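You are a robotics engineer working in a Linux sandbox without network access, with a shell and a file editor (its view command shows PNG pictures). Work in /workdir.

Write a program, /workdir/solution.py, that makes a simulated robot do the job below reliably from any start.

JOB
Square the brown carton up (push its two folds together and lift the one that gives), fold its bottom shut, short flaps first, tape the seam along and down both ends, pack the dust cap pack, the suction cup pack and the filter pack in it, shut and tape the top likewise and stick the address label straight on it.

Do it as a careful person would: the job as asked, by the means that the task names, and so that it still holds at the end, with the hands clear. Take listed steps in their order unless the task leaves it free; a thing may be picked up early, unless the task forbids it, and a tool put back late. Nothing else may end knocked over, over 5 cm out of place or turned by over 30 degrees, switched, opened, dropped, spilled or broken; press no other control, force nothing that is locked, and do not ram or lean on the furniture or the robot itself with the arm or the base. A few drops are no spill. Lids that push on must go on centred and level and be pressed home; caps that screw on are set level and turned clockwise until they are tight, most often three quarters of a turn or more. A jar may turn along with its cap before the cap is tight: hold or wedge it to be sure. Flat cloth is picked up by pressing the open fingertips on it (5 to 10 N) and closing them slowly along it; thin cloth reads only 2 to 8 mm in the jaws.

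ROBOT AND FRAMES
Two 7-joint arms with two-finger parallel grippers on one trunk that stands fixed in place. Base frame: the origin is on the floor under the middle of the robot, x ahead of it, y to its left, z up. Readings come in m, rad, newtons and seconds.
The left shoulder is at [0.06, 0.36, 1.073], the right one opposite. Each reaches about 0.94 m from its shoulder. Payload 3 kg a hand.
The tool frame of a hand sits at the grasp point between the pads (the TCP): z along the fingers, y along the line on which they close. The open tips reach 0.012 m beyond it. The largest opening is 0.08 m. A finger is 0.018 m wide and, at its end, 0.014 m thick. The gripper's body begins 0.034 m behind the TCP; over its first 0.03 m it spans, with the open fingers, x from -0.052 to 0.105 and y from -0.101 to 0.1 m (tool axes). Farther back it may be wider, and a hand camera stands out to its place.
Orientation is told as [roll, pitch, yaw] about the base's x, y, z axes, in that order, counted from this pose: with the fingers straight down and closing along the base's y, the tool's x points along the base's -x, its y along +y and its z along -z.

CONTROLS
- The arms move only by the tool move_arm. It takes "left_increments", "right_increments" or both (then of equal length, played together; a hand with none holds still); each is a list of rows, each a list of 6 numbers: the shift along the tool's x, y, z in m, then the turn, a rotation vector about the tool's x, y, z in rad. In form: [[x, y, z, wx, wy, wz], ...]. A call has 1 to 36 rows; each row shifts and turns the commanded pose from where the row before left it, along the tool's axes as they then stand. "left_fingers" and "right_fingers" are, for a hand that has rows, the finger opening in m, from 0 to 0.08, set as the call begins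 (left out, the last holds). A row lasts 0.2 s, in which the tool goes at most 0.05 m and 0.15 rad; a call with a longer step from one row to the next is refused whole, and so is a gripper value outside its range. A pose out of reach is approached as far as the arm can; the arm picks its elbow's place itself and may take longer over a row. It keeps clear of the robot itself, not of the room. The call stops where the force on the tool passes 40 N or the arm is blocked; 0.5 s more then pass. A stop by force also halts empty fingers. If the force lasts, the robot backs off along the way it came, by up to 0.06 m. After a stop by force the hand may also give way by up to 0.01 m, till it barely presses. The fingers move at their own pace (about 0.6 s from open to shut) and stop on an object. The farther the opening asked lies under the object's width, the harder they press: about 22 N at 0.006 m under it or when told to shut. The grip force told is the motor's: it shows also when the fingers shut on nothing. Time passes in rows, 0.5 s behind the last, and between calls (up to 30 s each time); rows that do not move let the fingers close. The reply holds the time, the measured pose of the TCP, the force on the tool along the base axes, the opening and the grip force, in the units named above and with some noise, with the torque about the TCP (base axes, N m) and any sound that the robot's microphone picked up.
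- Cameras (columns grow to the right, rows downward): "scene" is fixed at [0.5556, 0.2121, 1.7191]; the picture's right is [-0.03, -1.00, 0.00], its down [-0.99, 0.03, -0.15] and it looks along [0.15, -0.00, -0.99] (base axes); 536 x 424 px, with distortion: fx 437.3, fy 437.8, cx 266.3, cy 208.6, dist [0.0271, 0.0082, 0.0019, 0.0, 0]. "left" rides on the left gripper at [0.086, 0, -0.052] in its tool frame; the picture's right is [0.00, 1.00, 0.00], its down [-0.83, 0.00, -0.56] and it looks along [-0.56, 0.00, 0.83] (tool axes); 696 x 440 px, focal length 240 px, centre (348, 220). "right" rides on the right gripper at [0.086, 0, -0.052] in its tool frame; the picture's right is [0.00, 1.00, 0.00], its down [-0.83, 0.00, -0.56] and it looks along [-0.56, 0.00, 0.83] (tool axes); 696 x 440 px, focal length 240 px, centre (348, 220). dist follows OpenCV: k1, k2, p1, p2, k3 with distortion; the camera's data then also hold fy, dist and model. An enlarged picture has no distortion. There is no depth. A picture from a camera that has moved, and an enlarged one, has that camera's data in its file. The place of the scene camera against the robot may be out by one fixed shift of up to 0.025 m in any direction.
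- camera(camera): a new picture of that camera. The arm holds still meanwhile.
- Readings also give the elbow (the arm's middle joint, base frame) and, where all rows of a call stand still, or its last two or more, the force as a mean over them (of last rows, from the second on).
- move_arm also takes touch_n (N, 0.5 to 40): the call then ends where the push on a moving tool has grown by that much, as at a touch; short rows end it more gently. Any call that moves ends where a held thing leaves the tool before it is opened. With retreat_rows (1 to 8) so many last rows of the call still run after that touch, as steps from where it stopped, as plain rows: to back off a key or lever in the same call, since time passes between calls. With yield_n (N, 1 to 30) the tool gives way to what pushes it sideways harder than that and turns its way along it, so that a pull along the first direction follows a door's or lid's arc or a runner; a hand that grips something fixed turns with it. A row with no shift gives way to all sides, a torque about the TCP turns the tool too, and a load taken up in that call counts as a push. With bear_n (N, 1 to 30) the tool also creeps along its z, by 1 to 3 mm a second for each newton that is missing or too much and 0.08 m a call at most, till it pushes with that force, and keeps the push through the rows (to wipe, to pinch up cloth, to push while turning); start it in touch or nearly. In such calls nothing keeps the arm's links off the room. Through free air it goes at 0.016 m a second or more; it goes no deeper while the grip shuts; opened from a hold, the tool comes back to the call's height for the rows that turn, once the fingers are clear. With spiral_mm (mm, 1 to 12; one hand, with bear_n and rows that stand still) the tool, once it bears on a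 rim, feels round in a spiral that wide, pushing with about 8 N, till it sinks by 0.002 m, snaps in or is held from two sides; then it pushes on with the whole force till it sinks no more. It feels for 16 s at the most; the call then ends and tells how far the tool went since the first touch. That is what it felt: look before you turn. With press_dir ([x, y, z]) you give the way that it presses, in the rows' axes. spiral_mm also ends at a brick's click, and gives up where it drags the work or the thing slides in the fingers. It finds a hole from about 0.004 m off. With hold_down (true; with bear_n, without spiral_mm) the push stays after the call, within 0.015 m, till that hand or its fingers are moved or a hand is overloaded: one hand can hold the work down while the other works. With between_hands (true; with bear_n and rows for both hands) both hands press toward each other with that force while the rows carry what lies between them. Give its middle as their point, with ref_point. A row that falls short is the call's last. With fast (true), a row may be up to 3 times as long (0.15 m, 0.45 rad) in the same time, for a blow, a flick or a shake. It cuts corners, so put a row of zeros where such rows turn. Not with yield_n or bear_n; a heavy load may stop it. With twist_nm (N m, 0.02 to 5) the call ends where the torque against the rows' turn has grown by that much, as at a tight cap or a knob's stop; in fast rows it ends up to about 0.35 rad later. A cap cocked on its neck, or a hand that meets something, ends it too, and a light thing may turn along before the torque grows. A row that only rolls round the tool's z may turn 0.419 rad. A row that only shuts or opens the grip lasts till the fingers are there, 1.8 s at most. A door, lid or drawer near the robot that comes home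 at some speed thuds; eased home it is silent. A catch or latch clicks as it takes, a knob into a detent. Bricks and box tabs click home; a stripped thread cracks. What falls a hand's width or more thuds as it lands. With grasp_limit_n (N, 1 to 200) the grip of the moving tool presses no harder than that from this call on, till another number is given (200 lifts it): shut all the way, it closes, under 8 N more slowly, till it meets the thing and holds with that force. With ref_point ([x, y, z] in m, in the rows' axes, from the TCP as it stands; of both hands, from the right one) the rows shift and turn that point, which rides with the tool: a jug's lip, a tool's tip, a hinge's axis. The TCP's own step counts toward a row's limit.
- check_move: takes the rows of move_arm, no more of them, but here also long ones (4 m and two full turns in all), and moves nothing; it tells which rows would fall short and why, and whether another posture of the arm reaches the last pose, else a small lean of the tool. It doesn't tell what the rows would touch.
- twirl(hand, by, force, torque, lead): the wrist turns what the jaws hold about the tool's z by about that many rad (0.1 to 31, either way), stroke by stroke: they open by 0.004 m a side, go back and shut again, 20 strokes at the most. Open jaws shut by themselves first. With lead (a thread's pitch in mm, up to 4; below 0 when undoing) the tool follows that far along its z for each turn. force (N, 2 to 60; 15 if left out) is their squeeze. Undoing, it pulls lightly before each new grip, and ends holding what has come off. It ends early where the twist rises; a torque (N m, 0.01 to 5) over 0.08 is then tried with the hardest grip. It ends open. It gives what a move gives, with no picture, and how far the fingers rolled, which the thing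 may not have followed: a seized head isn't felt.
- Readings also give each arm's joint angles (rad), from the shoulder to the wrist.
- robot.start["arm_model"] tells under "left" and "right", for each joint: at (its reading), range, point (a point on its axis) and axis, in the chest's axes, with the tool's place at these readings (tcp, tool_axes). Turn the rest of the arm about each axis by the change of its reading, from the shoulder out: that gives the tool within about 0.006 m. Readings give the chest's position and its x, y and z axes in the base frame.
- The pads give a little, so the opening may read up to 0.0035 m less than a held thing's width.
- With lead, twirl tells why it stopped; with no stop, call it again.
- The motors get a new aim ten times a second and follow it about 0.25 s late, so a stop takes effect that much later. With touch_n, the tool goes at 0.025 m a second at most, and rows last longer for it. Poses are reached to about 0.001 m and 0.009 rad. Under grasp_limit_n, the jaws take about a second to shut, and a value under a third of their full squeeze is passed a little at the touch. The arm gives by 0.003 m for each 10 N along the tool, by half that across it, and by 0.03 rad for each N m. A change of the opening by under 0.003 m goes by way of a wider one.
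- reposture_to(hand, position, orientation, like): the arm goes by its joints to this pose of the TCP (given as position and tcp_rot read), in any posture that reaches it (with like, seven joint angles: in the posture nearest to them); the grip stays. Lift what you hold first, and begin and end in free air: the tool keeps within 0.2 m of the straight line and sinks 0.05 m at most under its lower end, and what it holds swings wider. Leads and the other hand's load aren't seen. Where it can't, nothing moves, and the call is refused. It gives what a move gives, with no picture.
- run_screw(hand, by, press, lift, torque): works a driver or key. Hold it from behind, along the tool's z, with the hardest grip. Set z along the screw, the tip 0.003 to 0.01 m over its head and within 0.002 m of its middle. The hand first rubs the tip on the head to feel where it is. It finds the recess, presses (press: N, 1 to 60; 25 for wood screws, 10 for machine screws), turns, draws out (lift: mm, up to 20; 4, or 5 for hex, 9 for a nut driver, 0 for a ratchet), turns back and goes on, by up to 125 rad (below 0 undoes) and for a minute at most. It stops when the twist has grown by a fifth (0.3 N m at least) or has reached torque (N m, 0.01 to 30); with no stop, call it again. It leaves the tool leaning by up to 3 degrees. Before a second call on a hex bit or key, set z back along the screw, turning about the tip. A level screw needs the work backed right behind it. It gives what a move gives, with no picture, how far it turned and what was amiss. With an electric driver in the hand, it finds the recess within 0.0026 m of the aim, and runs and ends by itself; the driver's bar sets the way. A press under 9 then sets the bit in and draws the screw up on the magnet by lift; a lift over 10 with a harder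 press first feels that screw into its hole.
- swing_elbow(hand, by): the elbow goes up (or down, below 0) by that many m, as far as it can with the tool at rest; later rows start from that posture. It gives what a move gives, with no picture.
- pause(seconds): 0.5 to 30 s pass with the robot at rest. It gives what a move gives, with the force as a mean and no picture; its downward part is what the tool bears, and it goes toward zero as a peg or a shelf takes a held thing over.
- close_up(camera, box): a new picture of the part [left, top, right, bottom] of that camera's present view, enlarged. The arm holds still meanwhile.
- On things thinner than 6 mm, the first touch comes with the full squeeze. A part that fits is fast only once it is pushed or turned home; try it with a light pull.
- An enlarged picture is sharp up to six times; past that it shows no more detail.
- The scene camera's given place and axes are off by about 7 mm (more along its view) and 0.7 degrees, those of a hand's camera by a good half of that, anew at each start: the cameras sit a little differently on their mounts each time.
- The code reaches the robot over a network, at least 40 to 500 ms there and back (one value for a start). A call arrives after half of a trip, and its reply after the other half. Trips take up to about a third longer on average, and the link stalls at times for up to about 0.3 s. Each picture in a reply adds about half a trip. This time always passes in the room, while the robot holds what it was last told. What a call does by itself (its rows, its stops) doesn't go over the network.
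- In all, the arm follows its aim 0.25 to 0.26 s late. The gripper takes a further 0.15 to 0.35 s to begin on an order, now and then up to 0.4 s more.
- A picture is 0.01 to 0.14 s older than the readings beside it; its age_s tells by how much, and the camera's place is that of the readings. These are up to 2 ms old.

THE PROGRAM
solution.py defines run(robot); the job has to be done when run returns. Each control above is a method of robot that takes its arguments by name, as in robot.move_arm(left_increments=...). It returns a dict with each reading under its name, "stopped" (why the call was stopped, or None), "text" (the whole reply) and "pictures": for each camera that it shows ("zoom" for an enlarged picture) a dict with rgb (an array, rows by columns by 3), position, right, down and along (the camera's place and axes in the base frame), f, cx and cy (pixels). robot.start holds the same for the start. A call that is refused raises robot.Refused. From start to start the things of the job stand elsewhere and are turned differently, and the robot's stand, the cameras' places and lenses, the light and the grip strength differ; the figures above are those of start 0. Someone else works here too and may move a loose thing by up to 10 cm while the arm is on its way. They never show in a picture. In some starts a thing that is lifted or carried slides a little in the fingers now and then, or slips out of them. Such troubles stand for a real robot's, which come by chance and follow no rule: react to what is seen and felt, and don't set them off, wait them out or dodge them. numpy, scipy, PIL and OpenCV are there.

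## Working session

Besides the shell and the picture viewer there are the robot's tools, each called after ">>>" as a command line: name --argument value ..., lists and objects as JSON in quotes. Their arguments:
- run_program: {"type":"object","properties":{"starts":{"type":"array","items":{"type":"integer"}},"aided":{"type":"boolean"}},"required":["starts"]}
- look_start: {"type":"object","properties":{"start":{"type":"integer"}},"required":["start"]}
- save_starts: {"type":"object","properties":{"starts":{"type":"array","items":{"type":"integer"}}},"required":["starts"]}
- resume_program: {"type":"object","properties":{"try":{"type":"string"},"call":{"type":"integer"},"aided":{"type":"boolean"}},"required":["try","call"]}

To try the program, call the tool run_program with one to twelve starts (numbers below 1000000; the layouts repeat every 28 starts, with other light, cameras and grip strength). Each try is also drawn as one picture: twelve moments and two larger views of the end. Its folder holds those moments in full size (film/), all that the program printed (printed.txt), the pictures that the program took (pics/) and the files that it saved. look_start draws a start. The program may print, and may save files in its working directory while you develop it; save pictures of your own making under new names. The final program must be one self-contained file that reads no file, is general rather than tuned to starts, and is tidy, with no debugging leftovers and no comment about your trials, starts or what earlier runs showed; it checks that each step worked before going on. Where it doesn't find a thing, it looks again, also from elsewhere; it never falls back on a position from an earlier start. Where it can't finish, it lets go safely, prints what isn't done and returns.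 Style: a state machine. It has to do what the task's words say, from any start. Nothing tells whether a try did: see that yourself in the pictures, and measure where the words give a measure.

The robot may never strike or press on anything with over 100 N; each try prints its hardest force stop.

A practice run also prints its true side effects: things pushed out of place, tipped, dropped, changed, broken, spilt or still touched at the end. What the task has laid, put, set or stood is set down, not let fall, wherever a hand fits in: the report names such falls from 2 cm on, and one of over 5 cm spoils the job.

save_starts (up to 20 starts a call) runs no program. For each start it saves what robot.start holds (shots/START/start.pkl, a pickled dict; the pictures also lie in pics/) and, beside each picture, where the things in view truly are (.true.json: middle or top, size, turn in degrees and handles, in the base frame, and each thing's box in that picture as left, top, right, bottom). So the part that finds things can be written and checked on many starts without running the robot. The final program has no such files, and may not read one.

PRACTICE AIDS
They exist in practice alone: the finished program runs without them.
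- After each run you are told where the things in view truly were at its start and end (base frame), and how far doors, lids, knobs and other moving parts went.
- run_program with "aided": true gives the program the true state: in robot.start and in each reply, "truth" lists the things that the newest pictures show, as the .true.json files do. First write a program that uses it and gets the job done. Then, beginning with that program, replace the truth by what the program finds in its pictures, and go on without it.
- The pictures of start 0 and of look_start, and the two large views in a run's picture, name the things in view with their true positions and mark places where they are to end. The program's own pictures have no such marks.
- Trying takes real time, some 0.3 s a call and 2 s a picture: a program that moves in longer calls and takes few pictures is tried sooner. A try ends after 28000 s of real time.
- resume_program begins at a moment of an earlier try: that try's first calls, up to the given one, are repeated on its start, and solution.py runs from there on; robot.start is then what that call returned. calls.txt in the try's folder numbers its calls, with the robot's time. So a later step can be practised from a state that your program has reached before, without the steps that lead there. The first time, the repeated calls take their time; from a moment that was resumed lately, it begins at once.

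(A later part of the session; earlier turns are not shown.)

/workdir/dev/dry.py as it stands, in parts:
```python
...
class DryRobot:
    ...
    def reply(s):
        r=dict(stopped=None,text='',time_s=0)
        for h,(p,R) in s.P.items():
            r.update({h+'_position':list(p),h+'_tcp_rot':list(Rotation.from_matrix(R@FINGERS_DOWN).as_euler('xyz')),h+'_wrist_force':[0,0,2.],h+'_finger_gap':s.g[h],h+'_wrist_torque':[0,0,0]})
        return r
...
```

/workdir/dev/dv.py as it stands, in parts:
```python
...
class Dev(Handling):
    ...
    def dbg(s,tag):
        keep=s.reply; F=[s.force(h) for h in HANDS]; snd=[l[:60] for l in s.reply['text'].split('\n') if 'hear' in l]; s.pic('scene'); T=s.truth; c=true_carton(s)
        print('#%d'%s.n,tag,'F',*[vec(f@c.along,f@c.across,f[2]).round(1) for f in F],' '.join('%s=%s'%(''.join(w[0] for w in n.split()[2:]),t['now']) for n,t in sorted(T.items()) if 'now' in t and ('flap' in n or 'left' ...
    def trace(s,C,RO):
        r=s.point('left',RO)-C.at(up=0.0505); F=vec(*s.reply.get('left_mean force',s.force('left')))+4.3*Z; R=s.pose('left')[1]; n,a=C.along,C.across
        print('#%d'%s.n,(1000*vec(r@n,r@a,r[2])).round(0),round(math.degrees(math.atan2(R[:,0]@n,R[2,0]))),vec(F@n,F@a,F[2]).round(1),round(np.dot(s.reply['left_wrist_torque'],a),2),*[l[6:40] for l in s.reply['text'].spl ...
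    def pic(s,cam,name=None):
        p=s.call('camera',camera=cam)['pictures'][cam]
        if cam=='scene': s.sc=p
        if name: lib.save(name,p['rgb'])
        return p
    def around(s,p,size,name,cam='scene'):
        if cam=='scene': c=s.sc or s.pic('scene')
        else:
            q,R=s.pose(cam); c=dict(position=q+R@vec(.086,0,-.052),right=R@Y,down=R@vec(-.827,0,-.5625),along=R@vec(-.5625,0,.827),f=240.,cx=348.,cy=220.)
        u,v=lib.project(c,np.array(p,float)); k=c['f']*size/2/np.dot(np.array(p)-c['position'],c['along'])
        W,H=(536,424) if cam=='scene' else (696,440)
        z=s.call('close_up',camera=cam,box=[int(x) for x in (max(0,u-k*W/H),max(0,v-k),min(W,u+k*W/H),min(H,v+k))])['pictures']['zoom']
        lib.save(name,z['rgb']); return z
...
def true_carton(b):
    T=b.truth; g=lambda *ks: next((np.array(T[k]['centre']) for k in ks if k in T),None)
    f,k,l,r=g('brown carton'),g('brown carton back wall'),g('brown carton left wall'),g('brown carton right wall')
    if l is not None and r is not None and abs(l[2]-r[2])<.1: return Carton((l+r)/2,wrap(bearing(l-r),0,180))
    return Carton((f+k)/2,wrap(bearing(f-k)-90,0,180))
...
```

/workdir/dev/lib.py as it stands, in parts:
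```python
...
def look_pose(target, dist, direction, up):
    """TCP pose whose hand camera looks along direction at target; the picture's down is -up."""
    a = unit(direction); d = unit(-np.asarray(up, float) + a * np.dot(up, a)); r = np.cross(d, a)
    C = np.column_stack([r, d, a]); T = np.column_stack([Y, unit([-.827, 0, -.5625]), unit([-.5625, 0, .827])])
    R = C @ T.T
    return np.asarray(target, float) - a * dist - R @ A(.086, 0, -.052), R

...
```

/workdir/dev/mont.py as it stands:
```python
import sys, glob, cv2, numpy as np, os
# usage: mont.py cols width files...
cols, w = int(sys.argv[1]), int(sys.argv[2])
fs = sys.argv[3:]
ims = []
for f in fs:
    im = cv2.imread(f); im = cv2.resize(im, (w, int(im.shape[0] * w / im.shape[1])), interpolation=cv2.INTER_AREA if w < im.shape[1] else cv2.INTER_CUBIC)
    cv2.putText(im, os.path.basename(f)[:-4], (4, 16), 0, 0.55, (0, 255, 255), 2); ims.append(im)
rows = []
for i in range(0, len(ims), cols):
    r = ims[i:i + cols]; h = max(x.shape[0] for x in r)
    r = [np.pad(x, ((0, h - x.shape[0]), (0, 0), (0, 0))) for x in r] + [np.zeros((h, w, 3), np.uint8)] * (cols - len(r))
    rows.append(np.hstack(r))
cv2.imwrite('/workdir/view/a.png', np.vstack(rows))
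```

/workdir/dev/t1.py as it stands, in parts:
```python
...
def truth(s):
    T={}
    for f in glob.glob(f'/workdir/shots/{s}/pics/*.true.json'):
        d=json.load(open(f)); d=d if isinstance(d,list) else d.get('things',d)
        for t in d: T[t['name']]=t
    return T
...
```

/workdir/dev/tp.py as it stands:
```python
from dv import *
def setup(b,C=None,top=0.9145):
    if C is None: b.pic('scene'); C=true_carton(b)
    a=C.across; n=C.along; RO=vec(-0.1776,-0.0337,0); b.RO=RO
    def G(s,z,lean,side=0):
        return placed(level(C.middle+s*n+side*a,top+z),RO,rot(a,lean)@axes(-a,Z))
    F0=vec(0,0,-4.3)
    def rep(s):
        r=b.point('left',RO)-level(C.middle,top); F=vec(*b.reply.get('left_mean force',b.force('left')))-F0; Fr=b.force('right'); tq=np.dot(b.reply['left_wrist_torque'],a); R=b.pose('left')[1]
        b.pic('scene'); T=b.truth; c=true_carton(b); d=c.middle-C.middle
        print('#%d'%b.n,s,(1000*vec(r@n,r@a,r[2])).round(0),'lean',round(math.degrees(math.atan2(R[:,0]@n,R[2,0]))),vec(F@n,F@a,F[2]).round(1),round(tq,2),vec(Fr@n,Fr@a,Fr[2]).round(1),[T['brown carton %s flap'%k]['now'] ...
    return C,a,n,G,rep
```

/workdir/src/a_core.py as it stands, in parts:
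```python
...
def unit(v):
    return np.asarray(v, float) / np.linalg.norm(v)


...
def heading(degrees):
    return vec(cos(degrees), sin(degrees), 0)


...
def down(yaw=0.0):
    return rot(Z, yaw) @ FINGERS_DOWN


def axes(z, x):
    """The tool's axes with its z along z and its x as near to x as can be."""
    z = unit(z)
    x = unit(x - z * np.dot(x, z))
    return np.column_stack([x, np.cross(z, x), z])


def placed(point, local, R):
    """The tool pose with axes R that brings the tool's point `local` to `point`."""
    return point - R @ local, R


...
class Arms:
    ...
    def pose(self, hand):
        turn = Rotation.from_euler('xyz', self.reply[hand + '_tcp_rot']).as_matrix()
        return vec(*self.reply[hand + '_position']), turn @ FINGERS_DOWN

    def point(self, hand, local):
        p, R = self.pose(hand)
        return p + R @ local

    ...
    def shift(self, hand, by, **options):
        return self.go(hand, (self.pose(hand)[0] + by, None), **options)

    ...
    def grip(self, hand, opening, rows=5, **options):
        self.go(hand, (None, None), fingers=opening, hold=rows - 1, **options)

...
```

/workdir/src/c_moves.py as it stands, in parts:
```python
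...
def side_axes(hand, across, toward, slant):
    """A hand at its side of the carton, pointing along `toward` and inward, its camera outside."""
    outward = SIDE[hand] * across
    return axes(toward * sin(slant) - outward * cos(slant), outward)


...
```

```bash
cd /workdir; cat > solution.py <<'EOF'
import sys; sys.path.insert(0,'/workdir/dev')
from tp import *
@dev
def run(b):
    b.pic('scene'); carton=C=true_carton(b); n=ahead=C.along; a=C.across; roller=vec(-0.185,-0.0336,0.0184); top=0.0505; self=b
    def gun(along, up, lean, across=0.0):
        return placed(carton.at(along, across, top + up), roller, rot(carton.across, lean) @ axes(-carton.across, Z)@rot(Y,-5))
    def where():
        offset = self.point('left', roller) - carton.at(up=top)
        return offset @ ahead, offset[2]
    def roll(along, up, lean, normal, newtons, rows=0, **options):
        self.go('left', gun(along, up, lean), step=0.004, turn=0.03, hold=rows, bear_n=newtons, press=-Z * cos(normal) - ahead * sin(normal), **options)
        self.trace(carton, roller)
    def round_edge(first, leans):
        for normal, lean in zip((first + 15, first + 45, first + 75), leans):
            along, up = where()
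            roll(along + 0.0085 * cos(normal), up - 0.0085 * sin(normal), lean, normal, 5, 2)
    b.go('left',gun(-0.145,-0.05,-40),turn=0.06); b.go('left',gun(-0.128,-0.05,-40),step=0.003)
    for F in (2,3,3.5,4,4.5,5,5.5):
        roll(where()[0],-0.05,-40,-90,F,14)
        if 'rip' in b.heard: break
    near=where()[0]
    roll(near, -0.005, -30, -90, 5)
    round_edge(-90, (-25, -20, -15))
    roll(-0.085, where()[1], -15, 0, 8, 4, hold_down=True)
    self.shift('right', 0.025 * Z, step=0.005)
    self.shift('right', -0.065 * carton.across, step=0.02)
    self.shift('right', -0.021 * Z, step=0.004)
    self.shift('right', 0 * Z, hold=8, bear_n=14, press=-Z, hold_down=True)
    for along, lean in ((-0.03, 5), (0.04, 20), (near + 0.235, 35)):
        roll(along, where()[1], lean, 0, 6)
    round_edge(0, (48, 60, 70))
    roll(where()[0], -0.05, 75, 90, 5); print(b.reply['left_joint angles'])
    for lean in (55,42, 37, 32, 27):
        roll(where()[0], -0.05, lean, 90, 2.5, 3)
        if 'snap' in self.heard: break
    self.go('left', gun(where()[0] + 0.025, -0.045, lean), step=0.005)
    self.go('left', gun(0.15, 0.06, 30), gun(0.05, 0.08, 0, 0.22), step=0.025)
    self.shift('right', 0.02 * Z, step=0.005)
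    self.shift('right', 0.12 * Z - 0.1 * carton.across - 0.1 * X)
    b.go('left',(vec(0.55,0.55,1.02),down(0)@rot(Y,-5)),(vec(0.675,0.618,0.88),None),(vec(0.675,0.618,0.79),None),turn=0.1)
    b.go('left',(vec(0.675,0.618,0.76),None),step=0.002,touch_n=3); b.grip('left',0.05,4); b.shift('left',0.25*Z)
    b.go('right',(vec(0.5,-0.25,1.0),down(0))); b.dbg('end')
    b.around(C.at(0,0,0.05),0.3,'a1'); b.around(vec(0.99,0.3,0.8),0.16,'a2'); b.around(vec(0.87,0.04,0.81),0.18,'a3')
    L=vec(0.866,0.04,0.815); v=heading(5); w=np.cross(Z,v)
    R=axes(v*cos(38)-Z*sin(38),-w)
    b.go('right',(L-0.16*v+0.07*Z,R)); b.pic('right','a4'); b.go('right',(L-0.10*v+0.02*Z,R)); b.pic('right','a5'); print(b.reply['right_joint angles'])
EOF
```

```text
(no output)
```

>>> resume_program --try "064_start10" --call 328 --aided true

```text
start 10: the program ran to its end; ended at 843 s after 41 calls; force stops 0; side effects: none; picture: runs/066_start10/film.png
truly, at the start (base frame, m): dust cap pack middle [0.645, 0.002, 0.76], turned -34.0 degrees; brown carton inside top [0.602, 0.356, 0.818], turned -89.0 degrees; suction cup pack middle [0.82, -0.082, 0.758], turned 80.0 degrees; filter pack middle [0.662, -0.128, 0.756], turned 153.0 degrees; address label middle [0.866, 0.04, 0.815], turned -85.0 degrees; brown carton left bottom flap middle [0.561, 0.391, 0.748], turned to 0.0 degrees (shut 90.0, open 0.0); brown carton left wall middle [0.644, 0.392, 0.748], turned to 2.0 degrees (shut 90.0, open 0.0); brown carton front bottom flap middle [0.558, 0.356, 0.742], turned to 0.0 degrees (shut 90.0, open 0.0); brown carton left top flap middle [0.726, 0.393, 0.748], turned to 0.0 degrees (shut 90.0, open 0.0); brown carton front top flap middle [0.73, 0.358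, 0.742], turned to 0.0 degrees (shut 90.0, open 0.0); brown carton back bottom flap middle [0.56, 0.206, 0.751], turned to 0.0 degrees (shut 90.0, open 0.0); brown carton back wall middle [0.646, 0.207, 0.751], turned to 178.0 degrees (shut 90.0, open 0.0); brown carton right bottom flap middle [0.564, 0.171, 0.744], turned to -0.0 degrees (shut 90.0, open 0.0); brown carton right wall middle [0.647, 0.172, 0.744], turned to 2.0 degrees (shut 90.0, open 0.0); brown carton back top flap middle [0.732, 0.208, 0.751], turned to 0.0 degrees (shut 90.0, open 0.0); brown carton right top flap middle [0.729, 0.173, 0.744], turned to -0.0 degrees (shut 90.0, open 0.0)
truly, at the end (base frame, m): brown carton middle [0.577, 0.238, 0.79], turned 34.0 degrees; address label middle [0.866, 0.04, 0.815], turned -85.0 degrees; brown carton back wall middle [0.663, 0.11, 0.79], turned to 89.9 degrees (shut 90.0, open 0.0); label feeder middle [0.892, 0.042, 0.777], turned -85.0 degrees; brown carton back top flap middle [0.642, 0.142, 0.838], turned to 90.2 degrees (shut 90.0, open 0.0); brown carton right top flap middle [0.681, 0.216, 0.834], turned to 89.9 degrees (shut 90.0, open 0.0); brown carton right wall middle [0.713, 0.237, 0.79], turned to 90.1 degrees (shut 90.0, open 0.0); brown carton left top flap middle [0.559, 0.133, 0.834], turned to 89.9 degrees (shut 90.0, open 0.0); brown carton front top flap middle [0.599, 0.206, 0.838], turned to 90.2 degrees (shut 90.0, open 0.0); brown carton left wall middle [0.528, 0.112, 0.79], turned to 90.1 degrees (shut 90.0, open 0.0); red tape gun middle [0.717, 0.633, 0.769], turned 1.0 degrees; carton leaflet middle [1.023, 0.372, 0.873], turned -84.0 degrees
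truly, parts that move: brown carton left bottom flap turns from 90 (shut) to 0 (open) degrees: 0 at the start, 0 to 0 on the way, 0 at the end; brown carton left wall turns from 90 (shut) to 0 (open) degrees: 2 at the start, 2 to 90.2 on the way, 90.1 at the end; brown carton front bottom flap turns from 90 (shut) to 0 (open) degrees: 0 at the start, 0 to 0 on the way, 0 at the end; brown carton left top flap turns from 90 (shut) to 0 (open) degrees: 0 at the start, 0 to 90 on the way, 89.9 at the end; brown carton front top flap turns from 90 (shut) to 0 (open) degrees: 0 at the start, 0 to 90.3 on the way, 90.2 at the end; brown carton back bottom flap turns from 90 (shut) to 0 (open) degrees: 0 at the start, 0 to 90 on the way, 90 at the end; brown carton back wall turns from 90 (shut) to 0 (open) degrees: 178 at the start, 89.8 to 178 on the way, 89.9 at the end; brown carton right bottom flap turns from 90 (shut) to 0 (open) degrees: -0 at the start, -0 to -0 on the way, -0 at the end
#4 [-125.   -1.  -51.] -40 [-1.6 -0.2  0.3] 0.35
#5 [-124.   -1.  -50.] -40 [-2.7 -0.   0.4] 0.39
#6 [-124.    1.  -50.] -40 [-3.2 -0.3  0. ] 0.51  rip
#7 [-124.   -1.   -5.] -30 [-3.6  0.5  0.7] 0.49  snap, rip, snap, rip, snap, rip, 
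#8 [-117.   -1.    4.] -26 [-1.4  0.   2. ] 0.03  rip
#9 [-109.    1.   10.] -20 [ 0.  -0.1  1.3] -0.05
#10 [-98.  -0.   9.] -15 [0.  1.4 4.6] -0.58
#11 [-83.  -1.   9.] -16 [-0.5  1.   8.1] -0.6  rip
#16 [-33.   1.  10.] 6 [ 0.4 -0.1 11.7] -0.22  rip, rip, rip
#17 [38.  0. 10.] 20 [-0.6 -0.6  8.5] 0.19  rip, rip, rip, rip
#18 [114.   1.   8.] 34 [3.5 0.6 5.5] -0.3  rip, rip, rip
#19 [120.  -1.   2.] 48 [2.3 0.2 3.5] -0.28
#20 [124.   1. -12.] 59 [5.5 0.1 0.9] -0.96  rip
#21 left hand  (row 12: joint 7 at its end (1 is at the shoulder); short by 0.0 m and 0.0 rad)
#21 [122.   0. -23.] 70 [ 7.6 -0.2 -0.3] -1.03  rip
#22 left hand  (row 1: joint 7 at its end (1 is at the shoulder); short by 0.003 m and 0.0 rad)
#22 [120.  -1. -22.] 70 [5.8 0.1 0.8] -0.78
[-0.365, 1.038, 0.276, 1.271, 1.56, 1.192, 2.047]
#23 [119.  -0. -47.] 56 [ 1.2 -0.1 -0. ] -0.55
   #25 heard: snap
#34 end F [-0.5  0.5 -0.9] [-0.  -0.4 -0.5] btf=90.2 ftf=90.2 ltf=89.9 lw=90.1 rtf=89.9 [0.62  0.174 0.79 ] 33.9
[1.059, 1.154, -0.731, 1.522, -0.148, -0.108, -0.553]
calls 41
```

```bash
cd /workdir; python3 dev/mont.py 3 560 runs/066_start10/a[1-5].png
```

```text
(no output)
```

View /workdir/view/a.png

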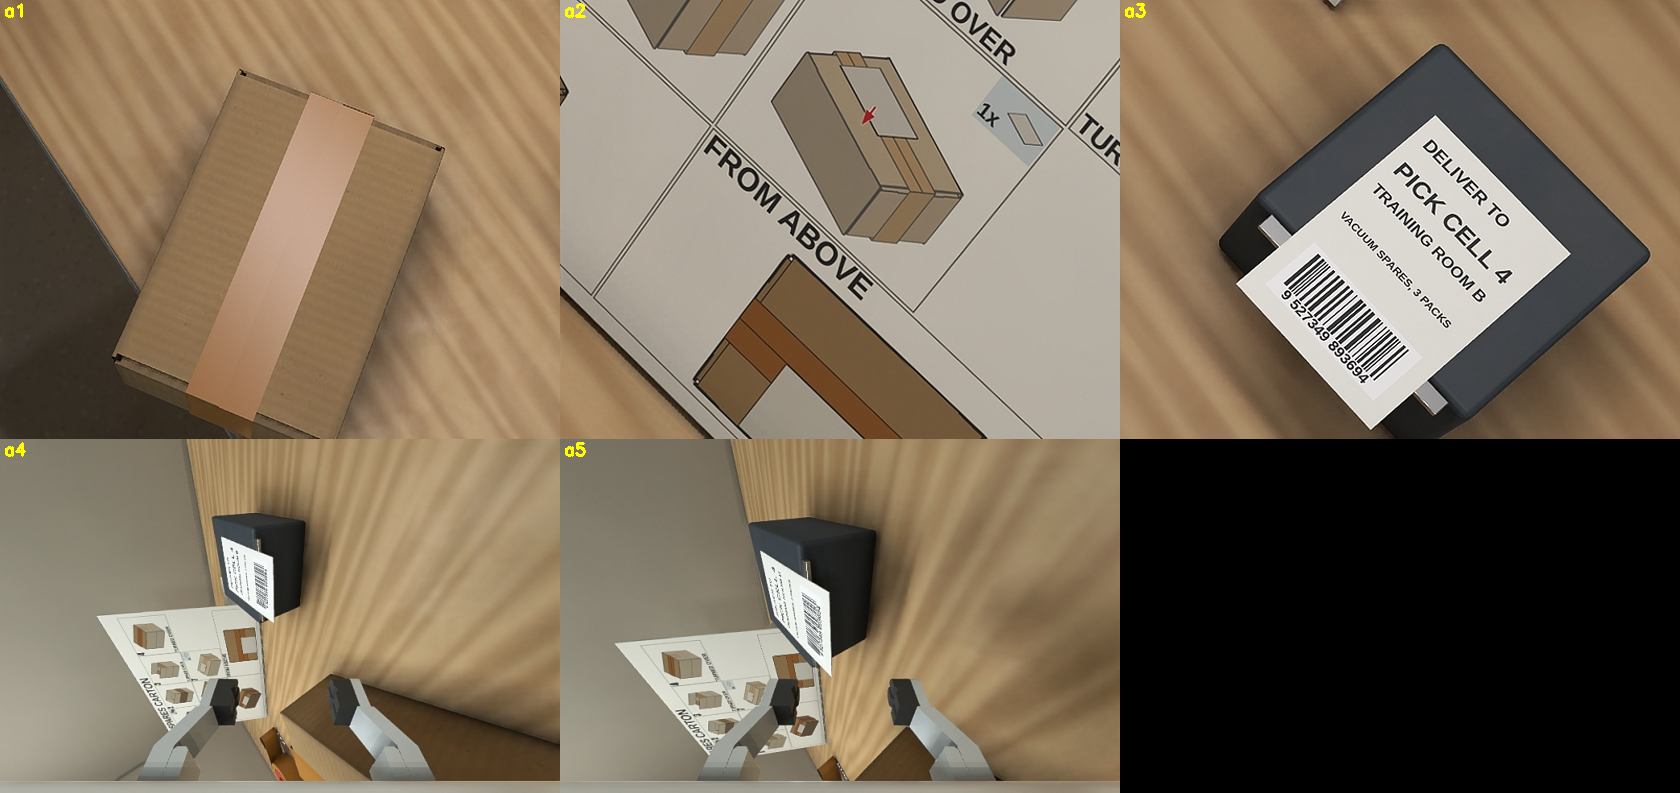

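```bash
cd /workdir; cat > solution.py <<'EOF'
import sys; sys.path.insert(0,'/workdir/dev')
from tp import *
@dev
def run(b):
    b.loud=True
    b.pic('scene'); C=true_carton(b); n=C.along; a=C.across
    z=b.around(vec(0.965,0.33,0.77),0.2,'a0')
    b.go('left',(vec(0.5,0.3,1.05),down(0)),lib.look_pose(C.at(-0.112,0,0),0.2,unit(n*0.6-0.4*a-0.7*Z),Z)); b.around(C.at(-0.112,0,0),0.16,'a1','left')
    L=vec(0.866,0.04,0.815); v=heading(5); w=np.cross(Z,v)
    b.go('left',(vec(0.6,0.35,1.05),down(0)),(vec(0.78,0.2,0.92),down(-70)@rot(Y,-25)))
    R=axes(v*cos(38)-Z*sin(38),-w)
    def rep(t,name=None):
        b.rep(t,['right'],True); b.pic('left',name); print(b.truth['address label'],b.truth['label feeder']['centre'])
    tip=L-0.039*v
    b.go('right',placed(tip-0.025*v,TIP,R),fingers=0.03); b.go('right',placed(tip,TIP,R),step=0.005); rep('at','a2')
    b.grip('right',0.0); rep('shut','a3')
    b.shift('right',-0.03*v+0.005*Z,step=0.004); rep('pull','a4')
    b.shift('right',-0.03*v+0.03*Z,step=0.004); rep('pull','a5')
    b.shift('right',-0.03*v+0.05*Z,step=0.006); rep('pull','a6'); b.pic('right','a7'); b.around(b.point('right',TIP)+0.04*v,0.2,'a8')
EOF
```

```text
(no output)
```

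>>> resume_program --try "066_start10" --call 369 --aided true

```text
start 10: the program ran to its end; ended at 874 s after 14 calls; force stops 0; side effects: spares label is still touched; picture: runs/067_start10/film.png
truly, at the start (base frame, m): dust cap pack middle [0.645, 0.002, 0.76], turned -34.0 degrees; brown carton inside top [0.602, 0.356, 0.818], turned -89.0 degrees; suction cup pack middle [0.82, -0.082, 0.758], turned 80.0 degrees; filter pack middle [0.662, -0.128, 0.756], turned 153.0 degrees; address label middle [0.866, 0.04, 0.815], turned -85.0 degrees; brown carton left bottom flap middle [0.561, 0.391, 0.748], turned to 0.0 degrees (shut 90.0, open 0.0); brown carton left wall middle [0.644, 0.392, 0.748], turned to 2.0 degrees (shut 90.0, open 0.0); brown carton front bottom flap middle [0.558, 0.356, 0.742], turned to 0.0 degrees (shut 90.0, open 0.0); brown carton left top flap middle [0.726, 0.393, 0.748], turned to 0.0 degrees (shut 90.0, open 0.0); brown carton front top flap middle [0.73, 0.358, 0.742], turned to 0.0 degrees (shut 90.0, open 0.0); brown carton back bottom flap middle [0.56, 0.206, 0.751], turned to 0.0 degrees (shut 90.0, open 0.0); brown carton back wall middle [0.646, 0.207, 0.751], turned to 178.0 degrees (shut 90.0, open 0.0); brown carton right bottom flap middle [0.564, 0.171, 0.744], turned to -0.0 degrees (shut 90.0, open 0.0); brown carton right wall middle [0.647, 0.172, 0.744], turned to 2.0 degrees (shut 90.0, open 0.0); brown carton back top flap middle [0.732, 0.208, 0.751], turned to 0.0 degrees (shut 90.0, open 0.0); brown carton right top flap middle [0.729, 0.173, 0.744], turned to -0.0 degrees (shut 90.0, open 0.0)
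truly, at the end (base frame, m): brown carton middle [0.578, 0.239, 0.79], turned 34.0 degrees; address label middle [0.834, 0.037, 0.83], turned -85.0 degrees; label feeder middle [0.893, 0.042, 0.777], turned -85.0 degrees; brown carton right top flap middle [0.682, 0.216, 0.834], turned to 89.9 degrees (shut 90.0, open 0.0); brown carton back wall middle [0.663, 0.111, 0.79], turned to 89.9 degrees (shut 90.0, open 0.0); brown carton right wall middle [0.714, 0.237, 0.79], turned to 90.1 degrees (shut 90.0, open 0.0); brown carton back top flap middle [0.642, 0.142, 0.838], turned to 90.2 degrees (shut 90.0, open 0.0); brown carton front top flap middle [0.599, 0.207, 0.838], turned to 90.2 degrees (shut 90.0, open 0.0); brown carton back bottom flap middle [0.642, 0.142, 0.742], turned to 90.0 degrees (shut 90.0, open 0.0); brown carton left top flap middle [0.559, 0.133, 0.834], turned to 89.9 degrees (shut 90.0, open 0.0); brown carton front bottom flap middle [0.599, 0.207, 0.742], turned to 90.0 degrees (shut 90.0, open 0.0); brown carton left wall middle [0.528, 0.112, 0.79], turned to 90.1 degrees (shut 90.0, open 0.0); carton leaflet middle [1.023, 0.372, 0.873], turned -84.0 degrees
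truly, parts that move: brown carton left bottom flap turns from 90 (shut) to 0 (open) degrees: 0 at the start, 0 to 0 on the way, 0 at the end; brown carton left wall turns from 90 (shut) to 0 (open) degrees: 2 at the start, 2 to 90.2 on the way, 90.1 at the end; brown carton front bottom flap turns from 90 (shut) to 0 (open) degrees: 0 at the start, 0 to 90 on the way, 90 at the end; brown carton left top flap turns from 90 (shut) to 0 (open) degrees: 0 at the start, 0 to 89.9 on the way, 89.9 at the end; brown carton front top flap turns from 90 (shut) to 0 (open) degrees: 0 at the start, 0 to 90.3 on the way, 90.2 at the end; brown carton back bottom flap turns from 90 (shut) to 0 (open) degrees: 0 at the start, 0 to 90 on the way, 90 at the end; brown carton back wall turns from 90 (shut) to 0 (open) degrees: 178 at the start, 89.8 to 178 on the way, 89.9 at the end; brown carton right bottom flap turns from 90 (shut) to 0 (open) degrees: -0 at the start, -0 to -0 on the way, -0 at the end
#9 at R[0.8168 0.0347 0.8216] F[-0.3 -0.8 -0.6] T[-0.01, -0.01, 0.01] g0.0306
{'name': 'address label', 'centre': [0.866, 0.04, 0.815], 'size': [0.076, 0.114, 0.0], 'yaw': -85.0, 'tilt': 0, 'foot_top_z': [0.814, 0.816]} [0.892, 0.042, 0.777]
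#11 shut R[0.8181 0.0353 0.8347] F[-1.8 -2.6 18.2] T[-0.07, -0.53, -0.1] g0.0009
{'name': 'address label', 'centre': [0.87, 0.04, 0.825], 'size': [0.076, 0.114, 0.0], 'yaw': -86.0, 'tilt': 0, 'foot_top_z': [0.815, 0.836]} [0.893, 0.042, 0.777]
TROUBLE stopped in row 8 (right hand): the held thing left the tool; the commanded pose is now the measured one []
#13 at L[0.7815 0.1992 0.9205] F[-0.3  0.4 -0.1] T[0.01, 0.02, 0.01] g0.0499 R[0.787  0.0314 0.827 ] F[ 0.3  0.4 -0.4] T[-0.03, 0.02, -0.04] g0.0
#13  btf=90.2 fbf=90.0 ftf=90.2 ltf=89.9 lw=90.1 rtf=89.9 b[0.578, 0.239, 0.79] b[0.663, 0.111, 0.79] l[0.528, 0.112, 0.79] r[0.714, 0.237, 0.79] 34.0 90
calls 14
```

```bash
cd /workdir; python3 dev/mont.py 3 560 runs/067_start10/a[0-5].png runs/067_start10/zz.png
```

```text
(no output)
```

View /workdir/view/a.png

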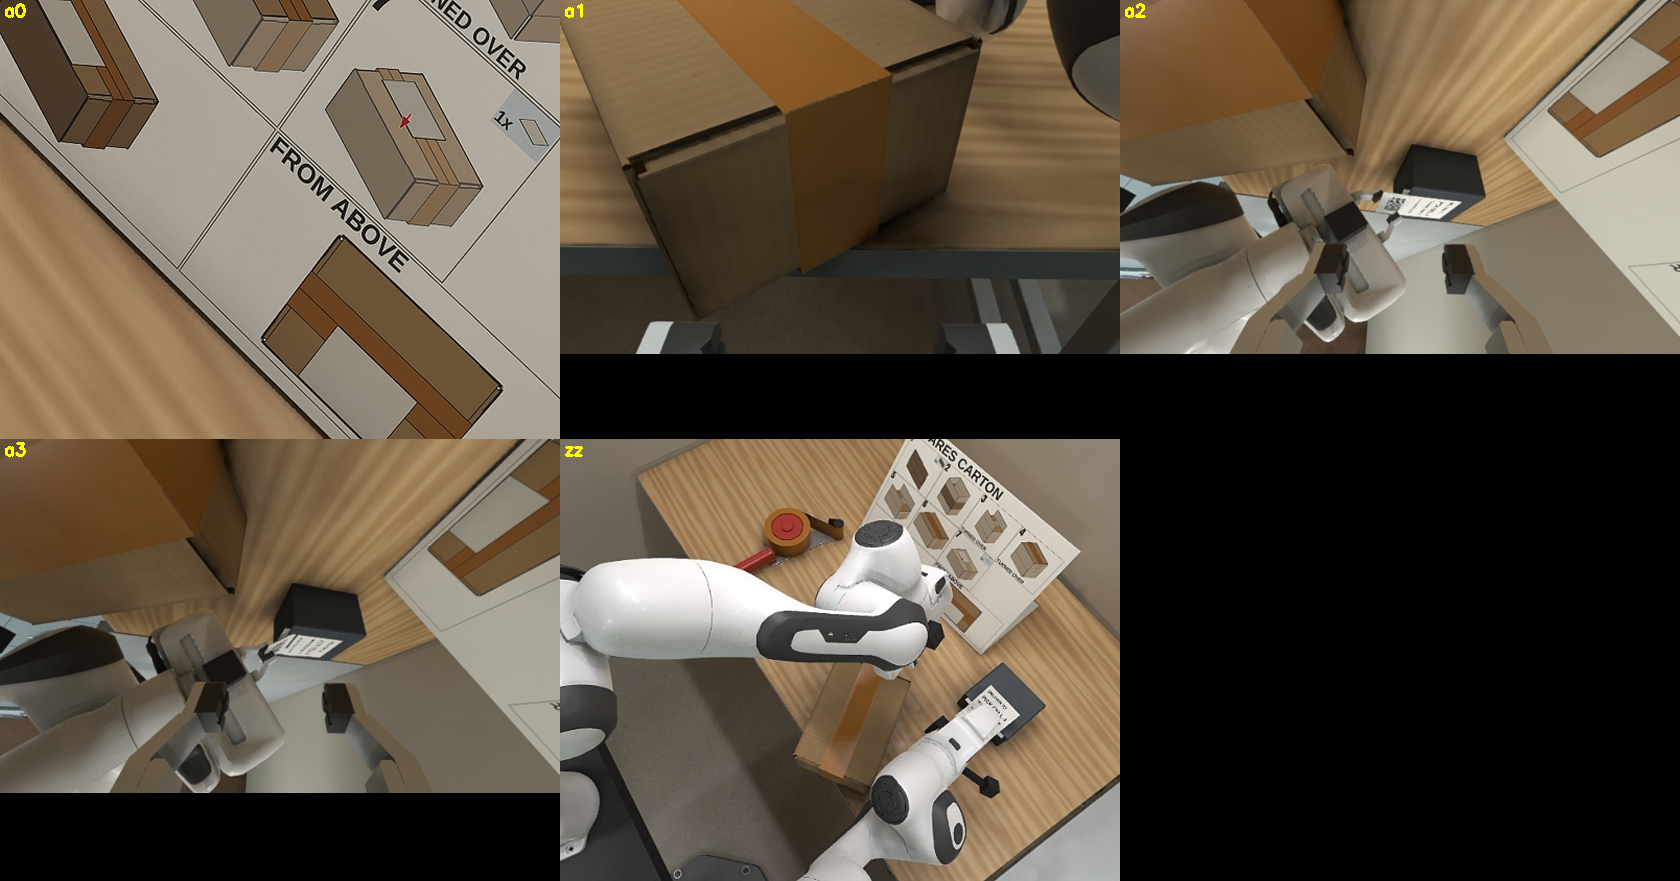

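```bash
cd /workdir; cat > solution.py <<'EOF'
import sys; sys.path.insert(0,'/workdir/dev')
from tp import *
@dev
def run(b):
    b.loud=True
    b.pic('scene'); C=true_carton(b); n=C.along; a=C.across
    L=vec(0.866,0.04,0.815); v=heading(5); w=np.cross(Z,v)
    b.go('left',(vec(0.6,0.4,1.05),down(0)),lib.look_pose(L-0.08*v+0.03*Z,0.25,unit(-w-0.55*Z-0.1*v),Z))
    R=axes(v*cos(30)-Z*sin(30),-w); H=vec(0,0,0.031)
    def rep(t,name=None):
        b.rep(t,['right'],True); b.around(b.point('right',H),0.14,name,'left'); g=b.truth['address label']; print(g['centre'],g['yaw'],g['tilt'],g['foot_top_z'],b.truth['label feeder']['centre'])
    h=L-0.019*v
    b.go('right',placed(h-0.03*v,H,R),fingers=0.056); b.go('right',placed(h,H,R),step=0.005); rep('at','a1')
    b.grip('right',0.0); rep('shut','a2')
    for k,d in enumerate((-0.03*v+0.005*Z,-0.03*v+0.03*Z,-0.03*v+0.05*Z)):
        try: b.shift('right',d,step=0.004)
        except Trouble as e: print(e)
        rep('pull','a%d'%(k+3))
    b.pic('right','a7'); b.around(b.point('right',TIP)+0.04*v,0.2,'a8')
EOF
```

```text
(no output)
```

>>> resume_program --try "066_start10" --call 369 --aided true

```text
start 10: the program ran to its end; ended at 868 s after 15 calls; force stops 0; side effects: spares label is still touched; picture: runs/068_start10/film.png
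truly, at the start (base frame, m): dust cap pack middle [0.645, 0.002, 0.76], turned -34.0 degrees; brown carton inside top [0.602, 0.356, 0.818], turned -89.0 degrees; suction cup pack middle [0.82, -0.082, 0.758], turned 80.0 degrees; filter pack middle [0.662, -0.128, 0.756], turned 153.0 degrees; address label middle [0.866, 0.04, 0.815], turned -85.0 degrees; brown carton left bottom flap middle [0.561, 0.391, 0.748], turned to 0.0 degrees (shut 90.0, open 0.0); brown carton left wall middle [0.644, 0.392, 0.748], turned to 2.0 degrees (shut 90.0, open 0.0); brown carton front bottom flap middle [0.558, 0.356, 0.742], turned to 0.0 degrees (shut 90.0, open 0.0); brown carton left top flap middle [0.726, 0.393, 0.748], turned to 0.0 degrees (shut 90.0, open 0.0); brown carton front top flap middle [0.73, 0.358, 0.742], turned to 0.0 degrees (shut 90.0, open 0.0); brown carton back bottom flap middle [0.56, 0.206, 0.751], turned to 0.0 degrees (shut 90.0, open 0.0); brown carton back wall middle [0.646, 0.207, 0.751], turned to 178.0 degrees (shut 90.0, open 0.0); brown carton right bottom flap middle [0.564, 0.171, 0.744], turned to -0.0 degrees (shut 90.0, open 0.0); brown carton right wall middle [0.647, 0.172, 0.744], turned to 2.0 degrees (shut 90.0, open 0.0); brown carton back top flap middle [0.732, 0.208, 0.751], turned to 0.0 degrees (shut 90.0, open 0.0); brown carton right top flap middle [0.729, 0.173, 0.744], turned to -0.0 degrees (shut 90.0, open 0.0)
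truly, at the end (base frame, m): brown carton middle [0.578, 0.239, 0.79], turned 34.0 degrees; address label middle [0.773, 0.031, 0.879], turned -84.0 degrees; brown carton right top flap middle [0.682, 0.216, 0.834], turned to 89.9 degrees (shut 90.0, open 0.0); brown carton right wall middle [0.714, 0.237, 0.79], turned to 90.1 degrees (shut 90.0, open 0.0); brown carton back top flap middle [0.642, 0.142, 0.838], turned to 90.2 degrees (shut 90.0, open 0.0); brown carton back wall middle [0.663, 0.111, 0.79], turned to 89.9 degrees (shut 90.0, open 0.0); brown carton front top flap middle [0.599, 0.207, 0.838], turned to 90.2 degrees (shut 90.0, open 0.0); label feeder middle [0.892, 0.042, 0.777], turned -85.0 degrees; brown carton back bottom flap middle [0.642, 0.142, 0.742], turned to 90.0 degrees (shut 90.0, open 0.0); brown carton left top flap middle [0.559, 0.133, 0.834], turned to 89.9 degrees (shut 90.0, open 0.0); brown carton left wall middle [0.528, 0.112, 0.79], turned to 90.1 degrees (shut 90.0, open 0.0); carton leaflet middle [1.023, 0.372, 0.873], turned -84.0 degrees
truly, parts that move: brown carton left bottom flap turns from 90 (shut) to 0 (open) degrees: 0 at the start, 0 to 0 on the way, 0 at the end; brown carton left wall turns from 90 (shut) to 0 (open) degrees: 2 at the start, 2 to 90.1 on the way, 90.1 at the end; brown carton front bottom flap turns from 90 (shut) to 0 (open) degrees: 0 at the start, 0 to 0 on the way, 0 at the end; brown carton left top flap turns from 90 (shut) to 0 (open) degrees: 0 at the start, 0 to 89.9 on the way, 89.9 at the end; brown carton front top flap turns from 90 (shut) to 0 (open) degrees: 0 at the start, 0 to 90.2 on the way, 90.2 at the end; brown carton back bottom flap turns from 90 (shut) to 0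 (open) degrees: 0 at the start, 0 to 90 on the way, 90 at the end; brown carton back wall turns from 90 (shut) to 0 (open) degrees: 178 at the start, 89.9 to 178 on the way, 89.9 at the end; brown carton right bottom flap turns from 90 (shut) to 0 (open) degrees: -0 at the start, -0 to -0 on the way, -0 at the end
#4 at R[0.8185 0.0352 0.8305] F[ 0.1  0.6 -0.4] T[0.01, -0.01, -0.01] g0.0566
[0.866, 0.04, 0.815] -85.0 0 [0.814, 0.816] [0.892, 0.042, 0.777]
#6 shut R[0.8208 0.0346 0.8338] F[ 2.7 -1.   5.2] T[-0.05, -0.17, -0.04] g0.0003
[0.871, 0.04, 0.833] -85.0 29 [0.815, 0.85] [0.892, 0.042, 0.777]
#8 pull R[0.789  0.0317 0.8361] F[0.5 0.3 0.4] T[-0.01, 0.01, 0.02] g0.0002
[0.844, 0.037, 0.825] -84.0 2 [0.815, 0.836] [0.892, 0.042, 0.777]
#10 pull R[0.7592 0.0286 0.8654] F[ 0.3  0.  -0.2] T[0.0, 0.01, -0.02] g0.0002
[0.81, 0.034, 0.84] -84.0 27 [0.815, 0.865] [0.892, 0.042, 0.777]
#12 pull R[0.7298 0.0269 0.9154] F[-0.3 -0.2  0.7] T[0.03, -0.04, 0.0] g0.0002
[0.773, 0.031, 0.879] -84.0 43 [0.843, 0.915] [0.892, 0.042, 0.777]
calls 15
```

```bash
cd /workdir; python3 dev/mont.py 4 430 runs/068_start10/a[1-8].png
```

```text
(no output)
```

View /workdir/view/a.png

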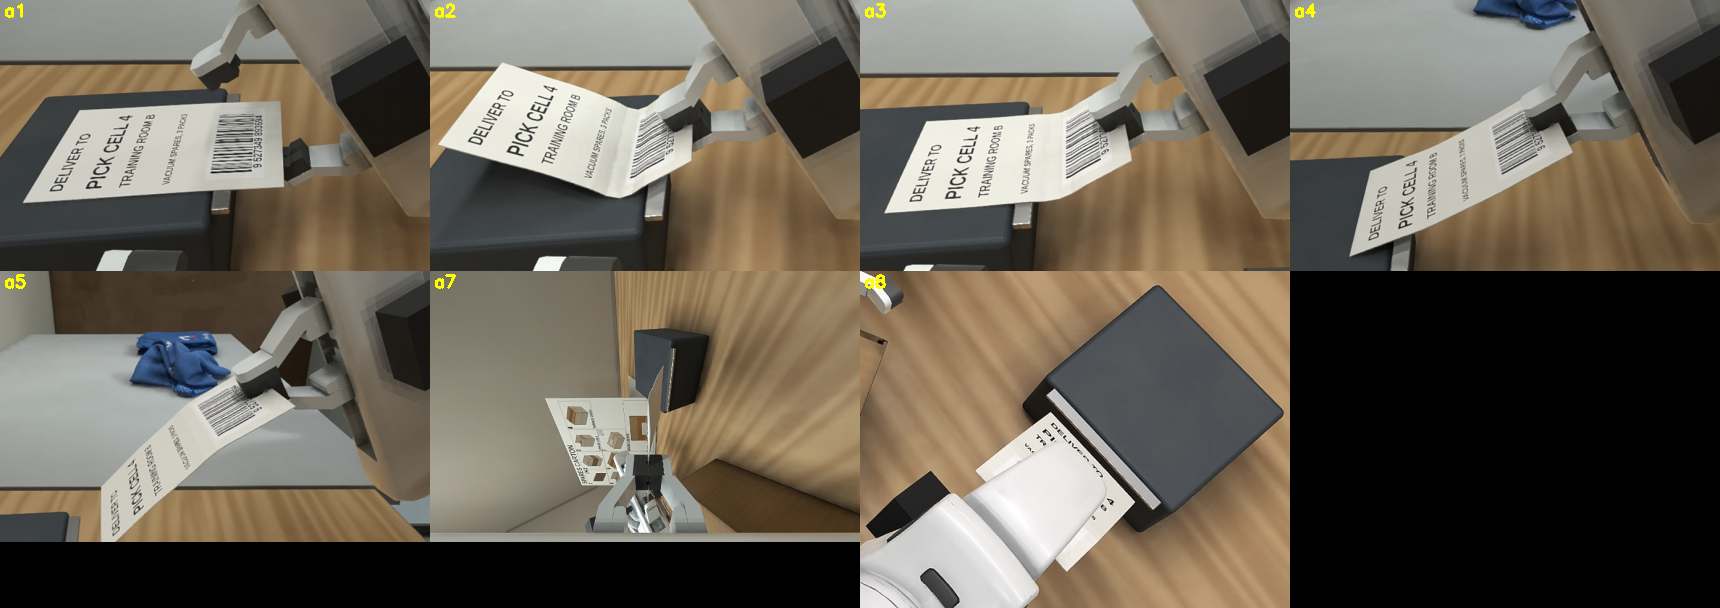

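```bash
cd /workdir; cat > solution.py <<'EOF'
import sys; sys.path.insert(0,'/workdir/dev')
from tp import *
@dev
def run(b):
    b.loud=True
    b.pic('scene'); C=true_carton(b); n=C.along; a=C.across; print(C.middle,C.yaw)
    H=vec(0,0,0.043); top=0.0505; side=-0.028
    def rep(t,name=None):
        b.rep(t,HANDS); b.around(C.at(0,side,top+0.02),0.2,name,'left'); g=b.truth['address label']; d=vec(*g['centre'])-C.at(up=top); print(vec(d@n,d@a,d[2]),g['yaw'],g['tilt'],g['foot_top_z'],b.gap('right'))
    def P(th,pitch,up=0): return placed(C.at(0.057-0.072*cos(th),side,top+0.072*sin(th)+up+0.002),H,axes(n*cos(pitch)-Z*sin(pitch),-a))
    def press(s,t,up): return placed(C.at(s,t,top+up),LOWER_EDGE,side_axes('left',rot(Z,-20)@a,-Z,48))
    b.go('left',(vec(0.65,0.35,1.0),None),press(0.04,0.1,0.07),fingers=0.0)
    b.shift('right',0.08*Z); b.go('right',P(42,30,0.05)); b.go('right',P(42,30,0.008),step=0.01); rep('near','a1')
    b.go('right',P(42,30,0),P(35,33),P(25,40),step=0.003); rep('touch','a2')
    b.go('right',P(12,47),P(0,52),step=0.003); rep('flat','a3')
    b.go('left',press(0.035,side+0.005,0.02)); b.go('left',press(0.035,side+0.005,0.003),step=0.004); b.shift('left',0*Z,hold=8,bear_n=8,press=-Z,hold_down=True); rep('held')
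    b.grip('right',0.012,3); rep('open','a4')
    z=b.pose('right')[1][:,2]; b.shift('right',-0.025*z,step=0.003); rep('back','a5')
    b.shift('right',-0.1*n+0.05*Z-0.1*a); rep('away','a6'); b.around(C.at(0,side,top),0.2,'a7')
EOF
```

```text
(no output)
```

>>> resume_program --try "068_start10" --call 384 --aided true

```text
start 10: the program crashed; ended at 893 s after 14 calls; force stops 0; side effects: spares label is still touched; spares carton front top is still touched; picture: runs/069_start10/film.png
truly, at the start (base frame, m): dust cap pack middle [0.645, 0.002, 0.76], turned -34.0 degrees; brown carton inside top [0.602, 0.356, 0.818], turned -89.0 degrees; suction cup pack middle [0.82, -0.082, 0.758], turned 80.0 degrees; filter pack middle [0.662, -0.128, 0.756], turned 153.0 degrees; address label middle [0.866, 0.04, 0.815], turned -85.0 degrees; brown carton left bottom flap middle [0.561, 0.391, 0.748], turned to 0.0 degrees (shut 90.0, open 0.0); brown carton left wall middle [0.644, 0.392, 0.748], turned to 2.0 degrees (shut 90.0, open 0.0); brown carton front bottom flap middle [0.558, 0.356, 0.742], turned to 0.0 degrees (shut 90.0, open 0.0); brown carton left top flap middle [0.726, 0.393, 0.748], turned to 0.0 degrees (shut 90.0, open 0.0); brown carton front top flap middle [0.73, 0.358, 0.742], turned to 0.0 degrees (shut 90.0, open 0.0); brown carton back bottom flap middle [0.56, 0.206, 0.751], turned to 0.0 degrees (shut 90.0, open 0.0); brown carton back wall middle [0.646, 0.207, 0.751], turned to 178.0 degrees (shut 90.0, open 0.0); brown carton right bottom flap middle [0.564, 0.171, 0.744], turned to -0.0 degrees (shut 90.0, open 0.0); brown carton right wall middle [0.647, 0.172, 0.744], turned to 2.0 degrees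 (shut 90.0, open 0.0); brown carton back top flap middle [0.732, 0.208, 0.751], turned to 0.0 degrees (shut 90.0, open 0.0); brown carton right top flap middle [0.729, 0.173, 0.744], turned to -0.0 degrees (shut 90.0, open 0.0)
truly, at the end (base frame, m): brown carton middle [0.578, 0.239, 0.79], turned 34.0 degrees; dust cap pack middle [0.675, 0.21, 0.767], turned 128.0 degrees; brown carton inside top [0.621, 0.175, 0.748], turned 34.0 degrees; suction cup pack middle [0.613, 0.173, 0.762], turned 124.0 degrees; filter pack middle [0.616, 0.173, 0.796], turned -56.0 degrees; address label middle [0.643, 0.156, 0.859], turned -56.0 degrees; brown carton back top flap middle [0.642, 0.143, 0.838], turned to 90.2 degrees (shut 90.0, open 0.0); brown carton right top flap middle [0.682, 0.216, 0.834], turned to 89.9 degrees (shut 90.0, open 0.0); brown carton left top flap middle [0.56, 0.134, 0.834], turned to 89.9 degrees (shut 90.0, open 0.0); brown carton front top flap middle [0.6, 0.207, 0.838], turned to 90.2 degrees (shut 90.0, open 0.0); brown carton back wall middle [0.664, 0.111, 0.79], turned to 89.9 degrees (shut 90.0, open 0.0); brown carton right wall middle [0.714, 0.237, 0.79], turned to 90.1 degrees (shut 90.0, open 0.0); brown carton left wall middle [0.528, 0.112, 0.79], turned to 90.1 degrees (shut 90.0, open 0.0); brown carton right bottom flap middle [0.682, 0.216, 0.745], turned to 89.7 degrees (shut 90.0, open 0.0); brown carton back bottom flap middle [0.642, 0.142, 0.742], turned to 90.0 degrees (shut 90.0, open 0.0); brown carton left bottom flap middle [0.56, 0.133, 0.746], turned to 89.7 degrees (shut 90.0, open 0.0)
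truly, parts that move: brown carton left bottom flap turns from 90 (shut) to 0 (open) degrees: 0 at the start, 0 to 89.7 on the way, 89.7 at the end; brown carton left wall turns from 90 (shut) to 0 (open) degrees: 2 at the start, 2 to 90.1 on the way, 90.1 at the end; brown carton front bottom flap turns from 90 (shut) to 0 (open) degrees: 0 at the start, 0 to 0 on the way, 0 at the end; brown carton left top flap turns from 90 (shut) to 0 (open) degrees: 0 at the start, 0 to 89.9 on the way, 89.9 at the end; brown carton front top flap turns from 90 (shut) to 0 (open) degrees: 0 at the start, 0 to 90.2 on the way, 90.2 at the end; brown carton back bottom flap turns from 90 (shut) to 0 (open) degrees: 0 at the start, 0 to 90 on the way, 90 at the end; brown carton back wall turns from 90 (shut) to 0 (open) degrees: 178 at the start, 89.9 to 178 on the way, 89.9 at the end; brown carton right bottom flap turns from 90 (shut) to 0 (open) degrees: -0 at the start, -0 to 89.7 on the way, 89.7 at the end
[0.621  0.1745 0.79  ] 33.902798403083466
#5 near L[0.5986 0.2818 0.9264] F[ 0.5 -0.5  0.2] R[0.6082 0.1306 0.9211] F[0.4 0.5 0.2]
[ 0.0088 -0.0282  0.0435] -56.0 43 [0.848, 0.921] 0.0
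#7 touch L[0.5986 0.2818 0.9264] F[0.2 0.7 0.1] R[0.6015 0.1287 0.8992] F[0.6 0.6 0.4]
[ 0.0071 -0.0271  0.0285] -55.0 31 [0.84, 0.899] 0.0
#9 flat L[0.5986 0.2817 0.9264] F[0.  0.2 0.3] R[0.6031 0.1283 0.878 ] F[-0.3  0.8  0. ]
[ 0.0088 -0.0282  0.0185] -56.0 11 [0.84, 0.878] 0.0
#13 held L[0.6622 0.1749 0.864 ] F[-1.3 -2.4  7.7] R[0.6026 0.1281 0.8782] F[ 0.2  0.4 -0.1]
Traceback (most recent call last):
  File "/workdir/dev/dv.py", line 45, in run
    try: f(b)
         ~^^^
  File "solution.py", line 16, in run
    b.go('left',press(0.035,side+0.005,0.02)); b.go('left',press(0.035,side+0.005,0.003),step=0.004); b.shift('left',0*Z,hold=8,bear_n=8,press=-Z,hold_down=True); rep('held')
                                                                                                                                                                   ~~~^^^^^^^^
  File "solution.py", line 9, in rep
    b.rep(t,HANDS); b.around(C.at(0,side,top+0.02),0.2,name,'left'); g=b.truth['address label']; d=vec(*g['centre'])-C.at(up=top); print(vec(d@n,d@a,d[2]),g['yaw'],g['tilt'],g['foot_top_z'],b.gap('right'))
                    ~~~~~~~~^^^^^^^^^^^^^^^^^^^^^^^^^^^^^^^^^^^^^^^
  File "/workdir/dev/dv.py", line 41, in around
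    lib.save(name,z['rgb']); return z
    ~~~~~~~~^^^^^^^^^^^^^^^
  File "/workdir/dev/lib.py", line 165, in save
    def save(name, im): cv2.imwrite(name + '.png', np.ascontiguousarray(im[:, :, ::-1]))
                                    ~~~~~^~~~~~~~
TypeError: unsupported operand type(s) for +: 'NoneType' and 'str'
```

```bash
cd /workdir; sed -i "s/        lib.save(name,z\['rgb'\]); return z/        if name: lib.save(name,z['rgb'])\n        return z/" dev/dv.py; python3 dev/mont.py 3 560 runs/069_start10/a[1-8].png
```

```text
(no output)
```

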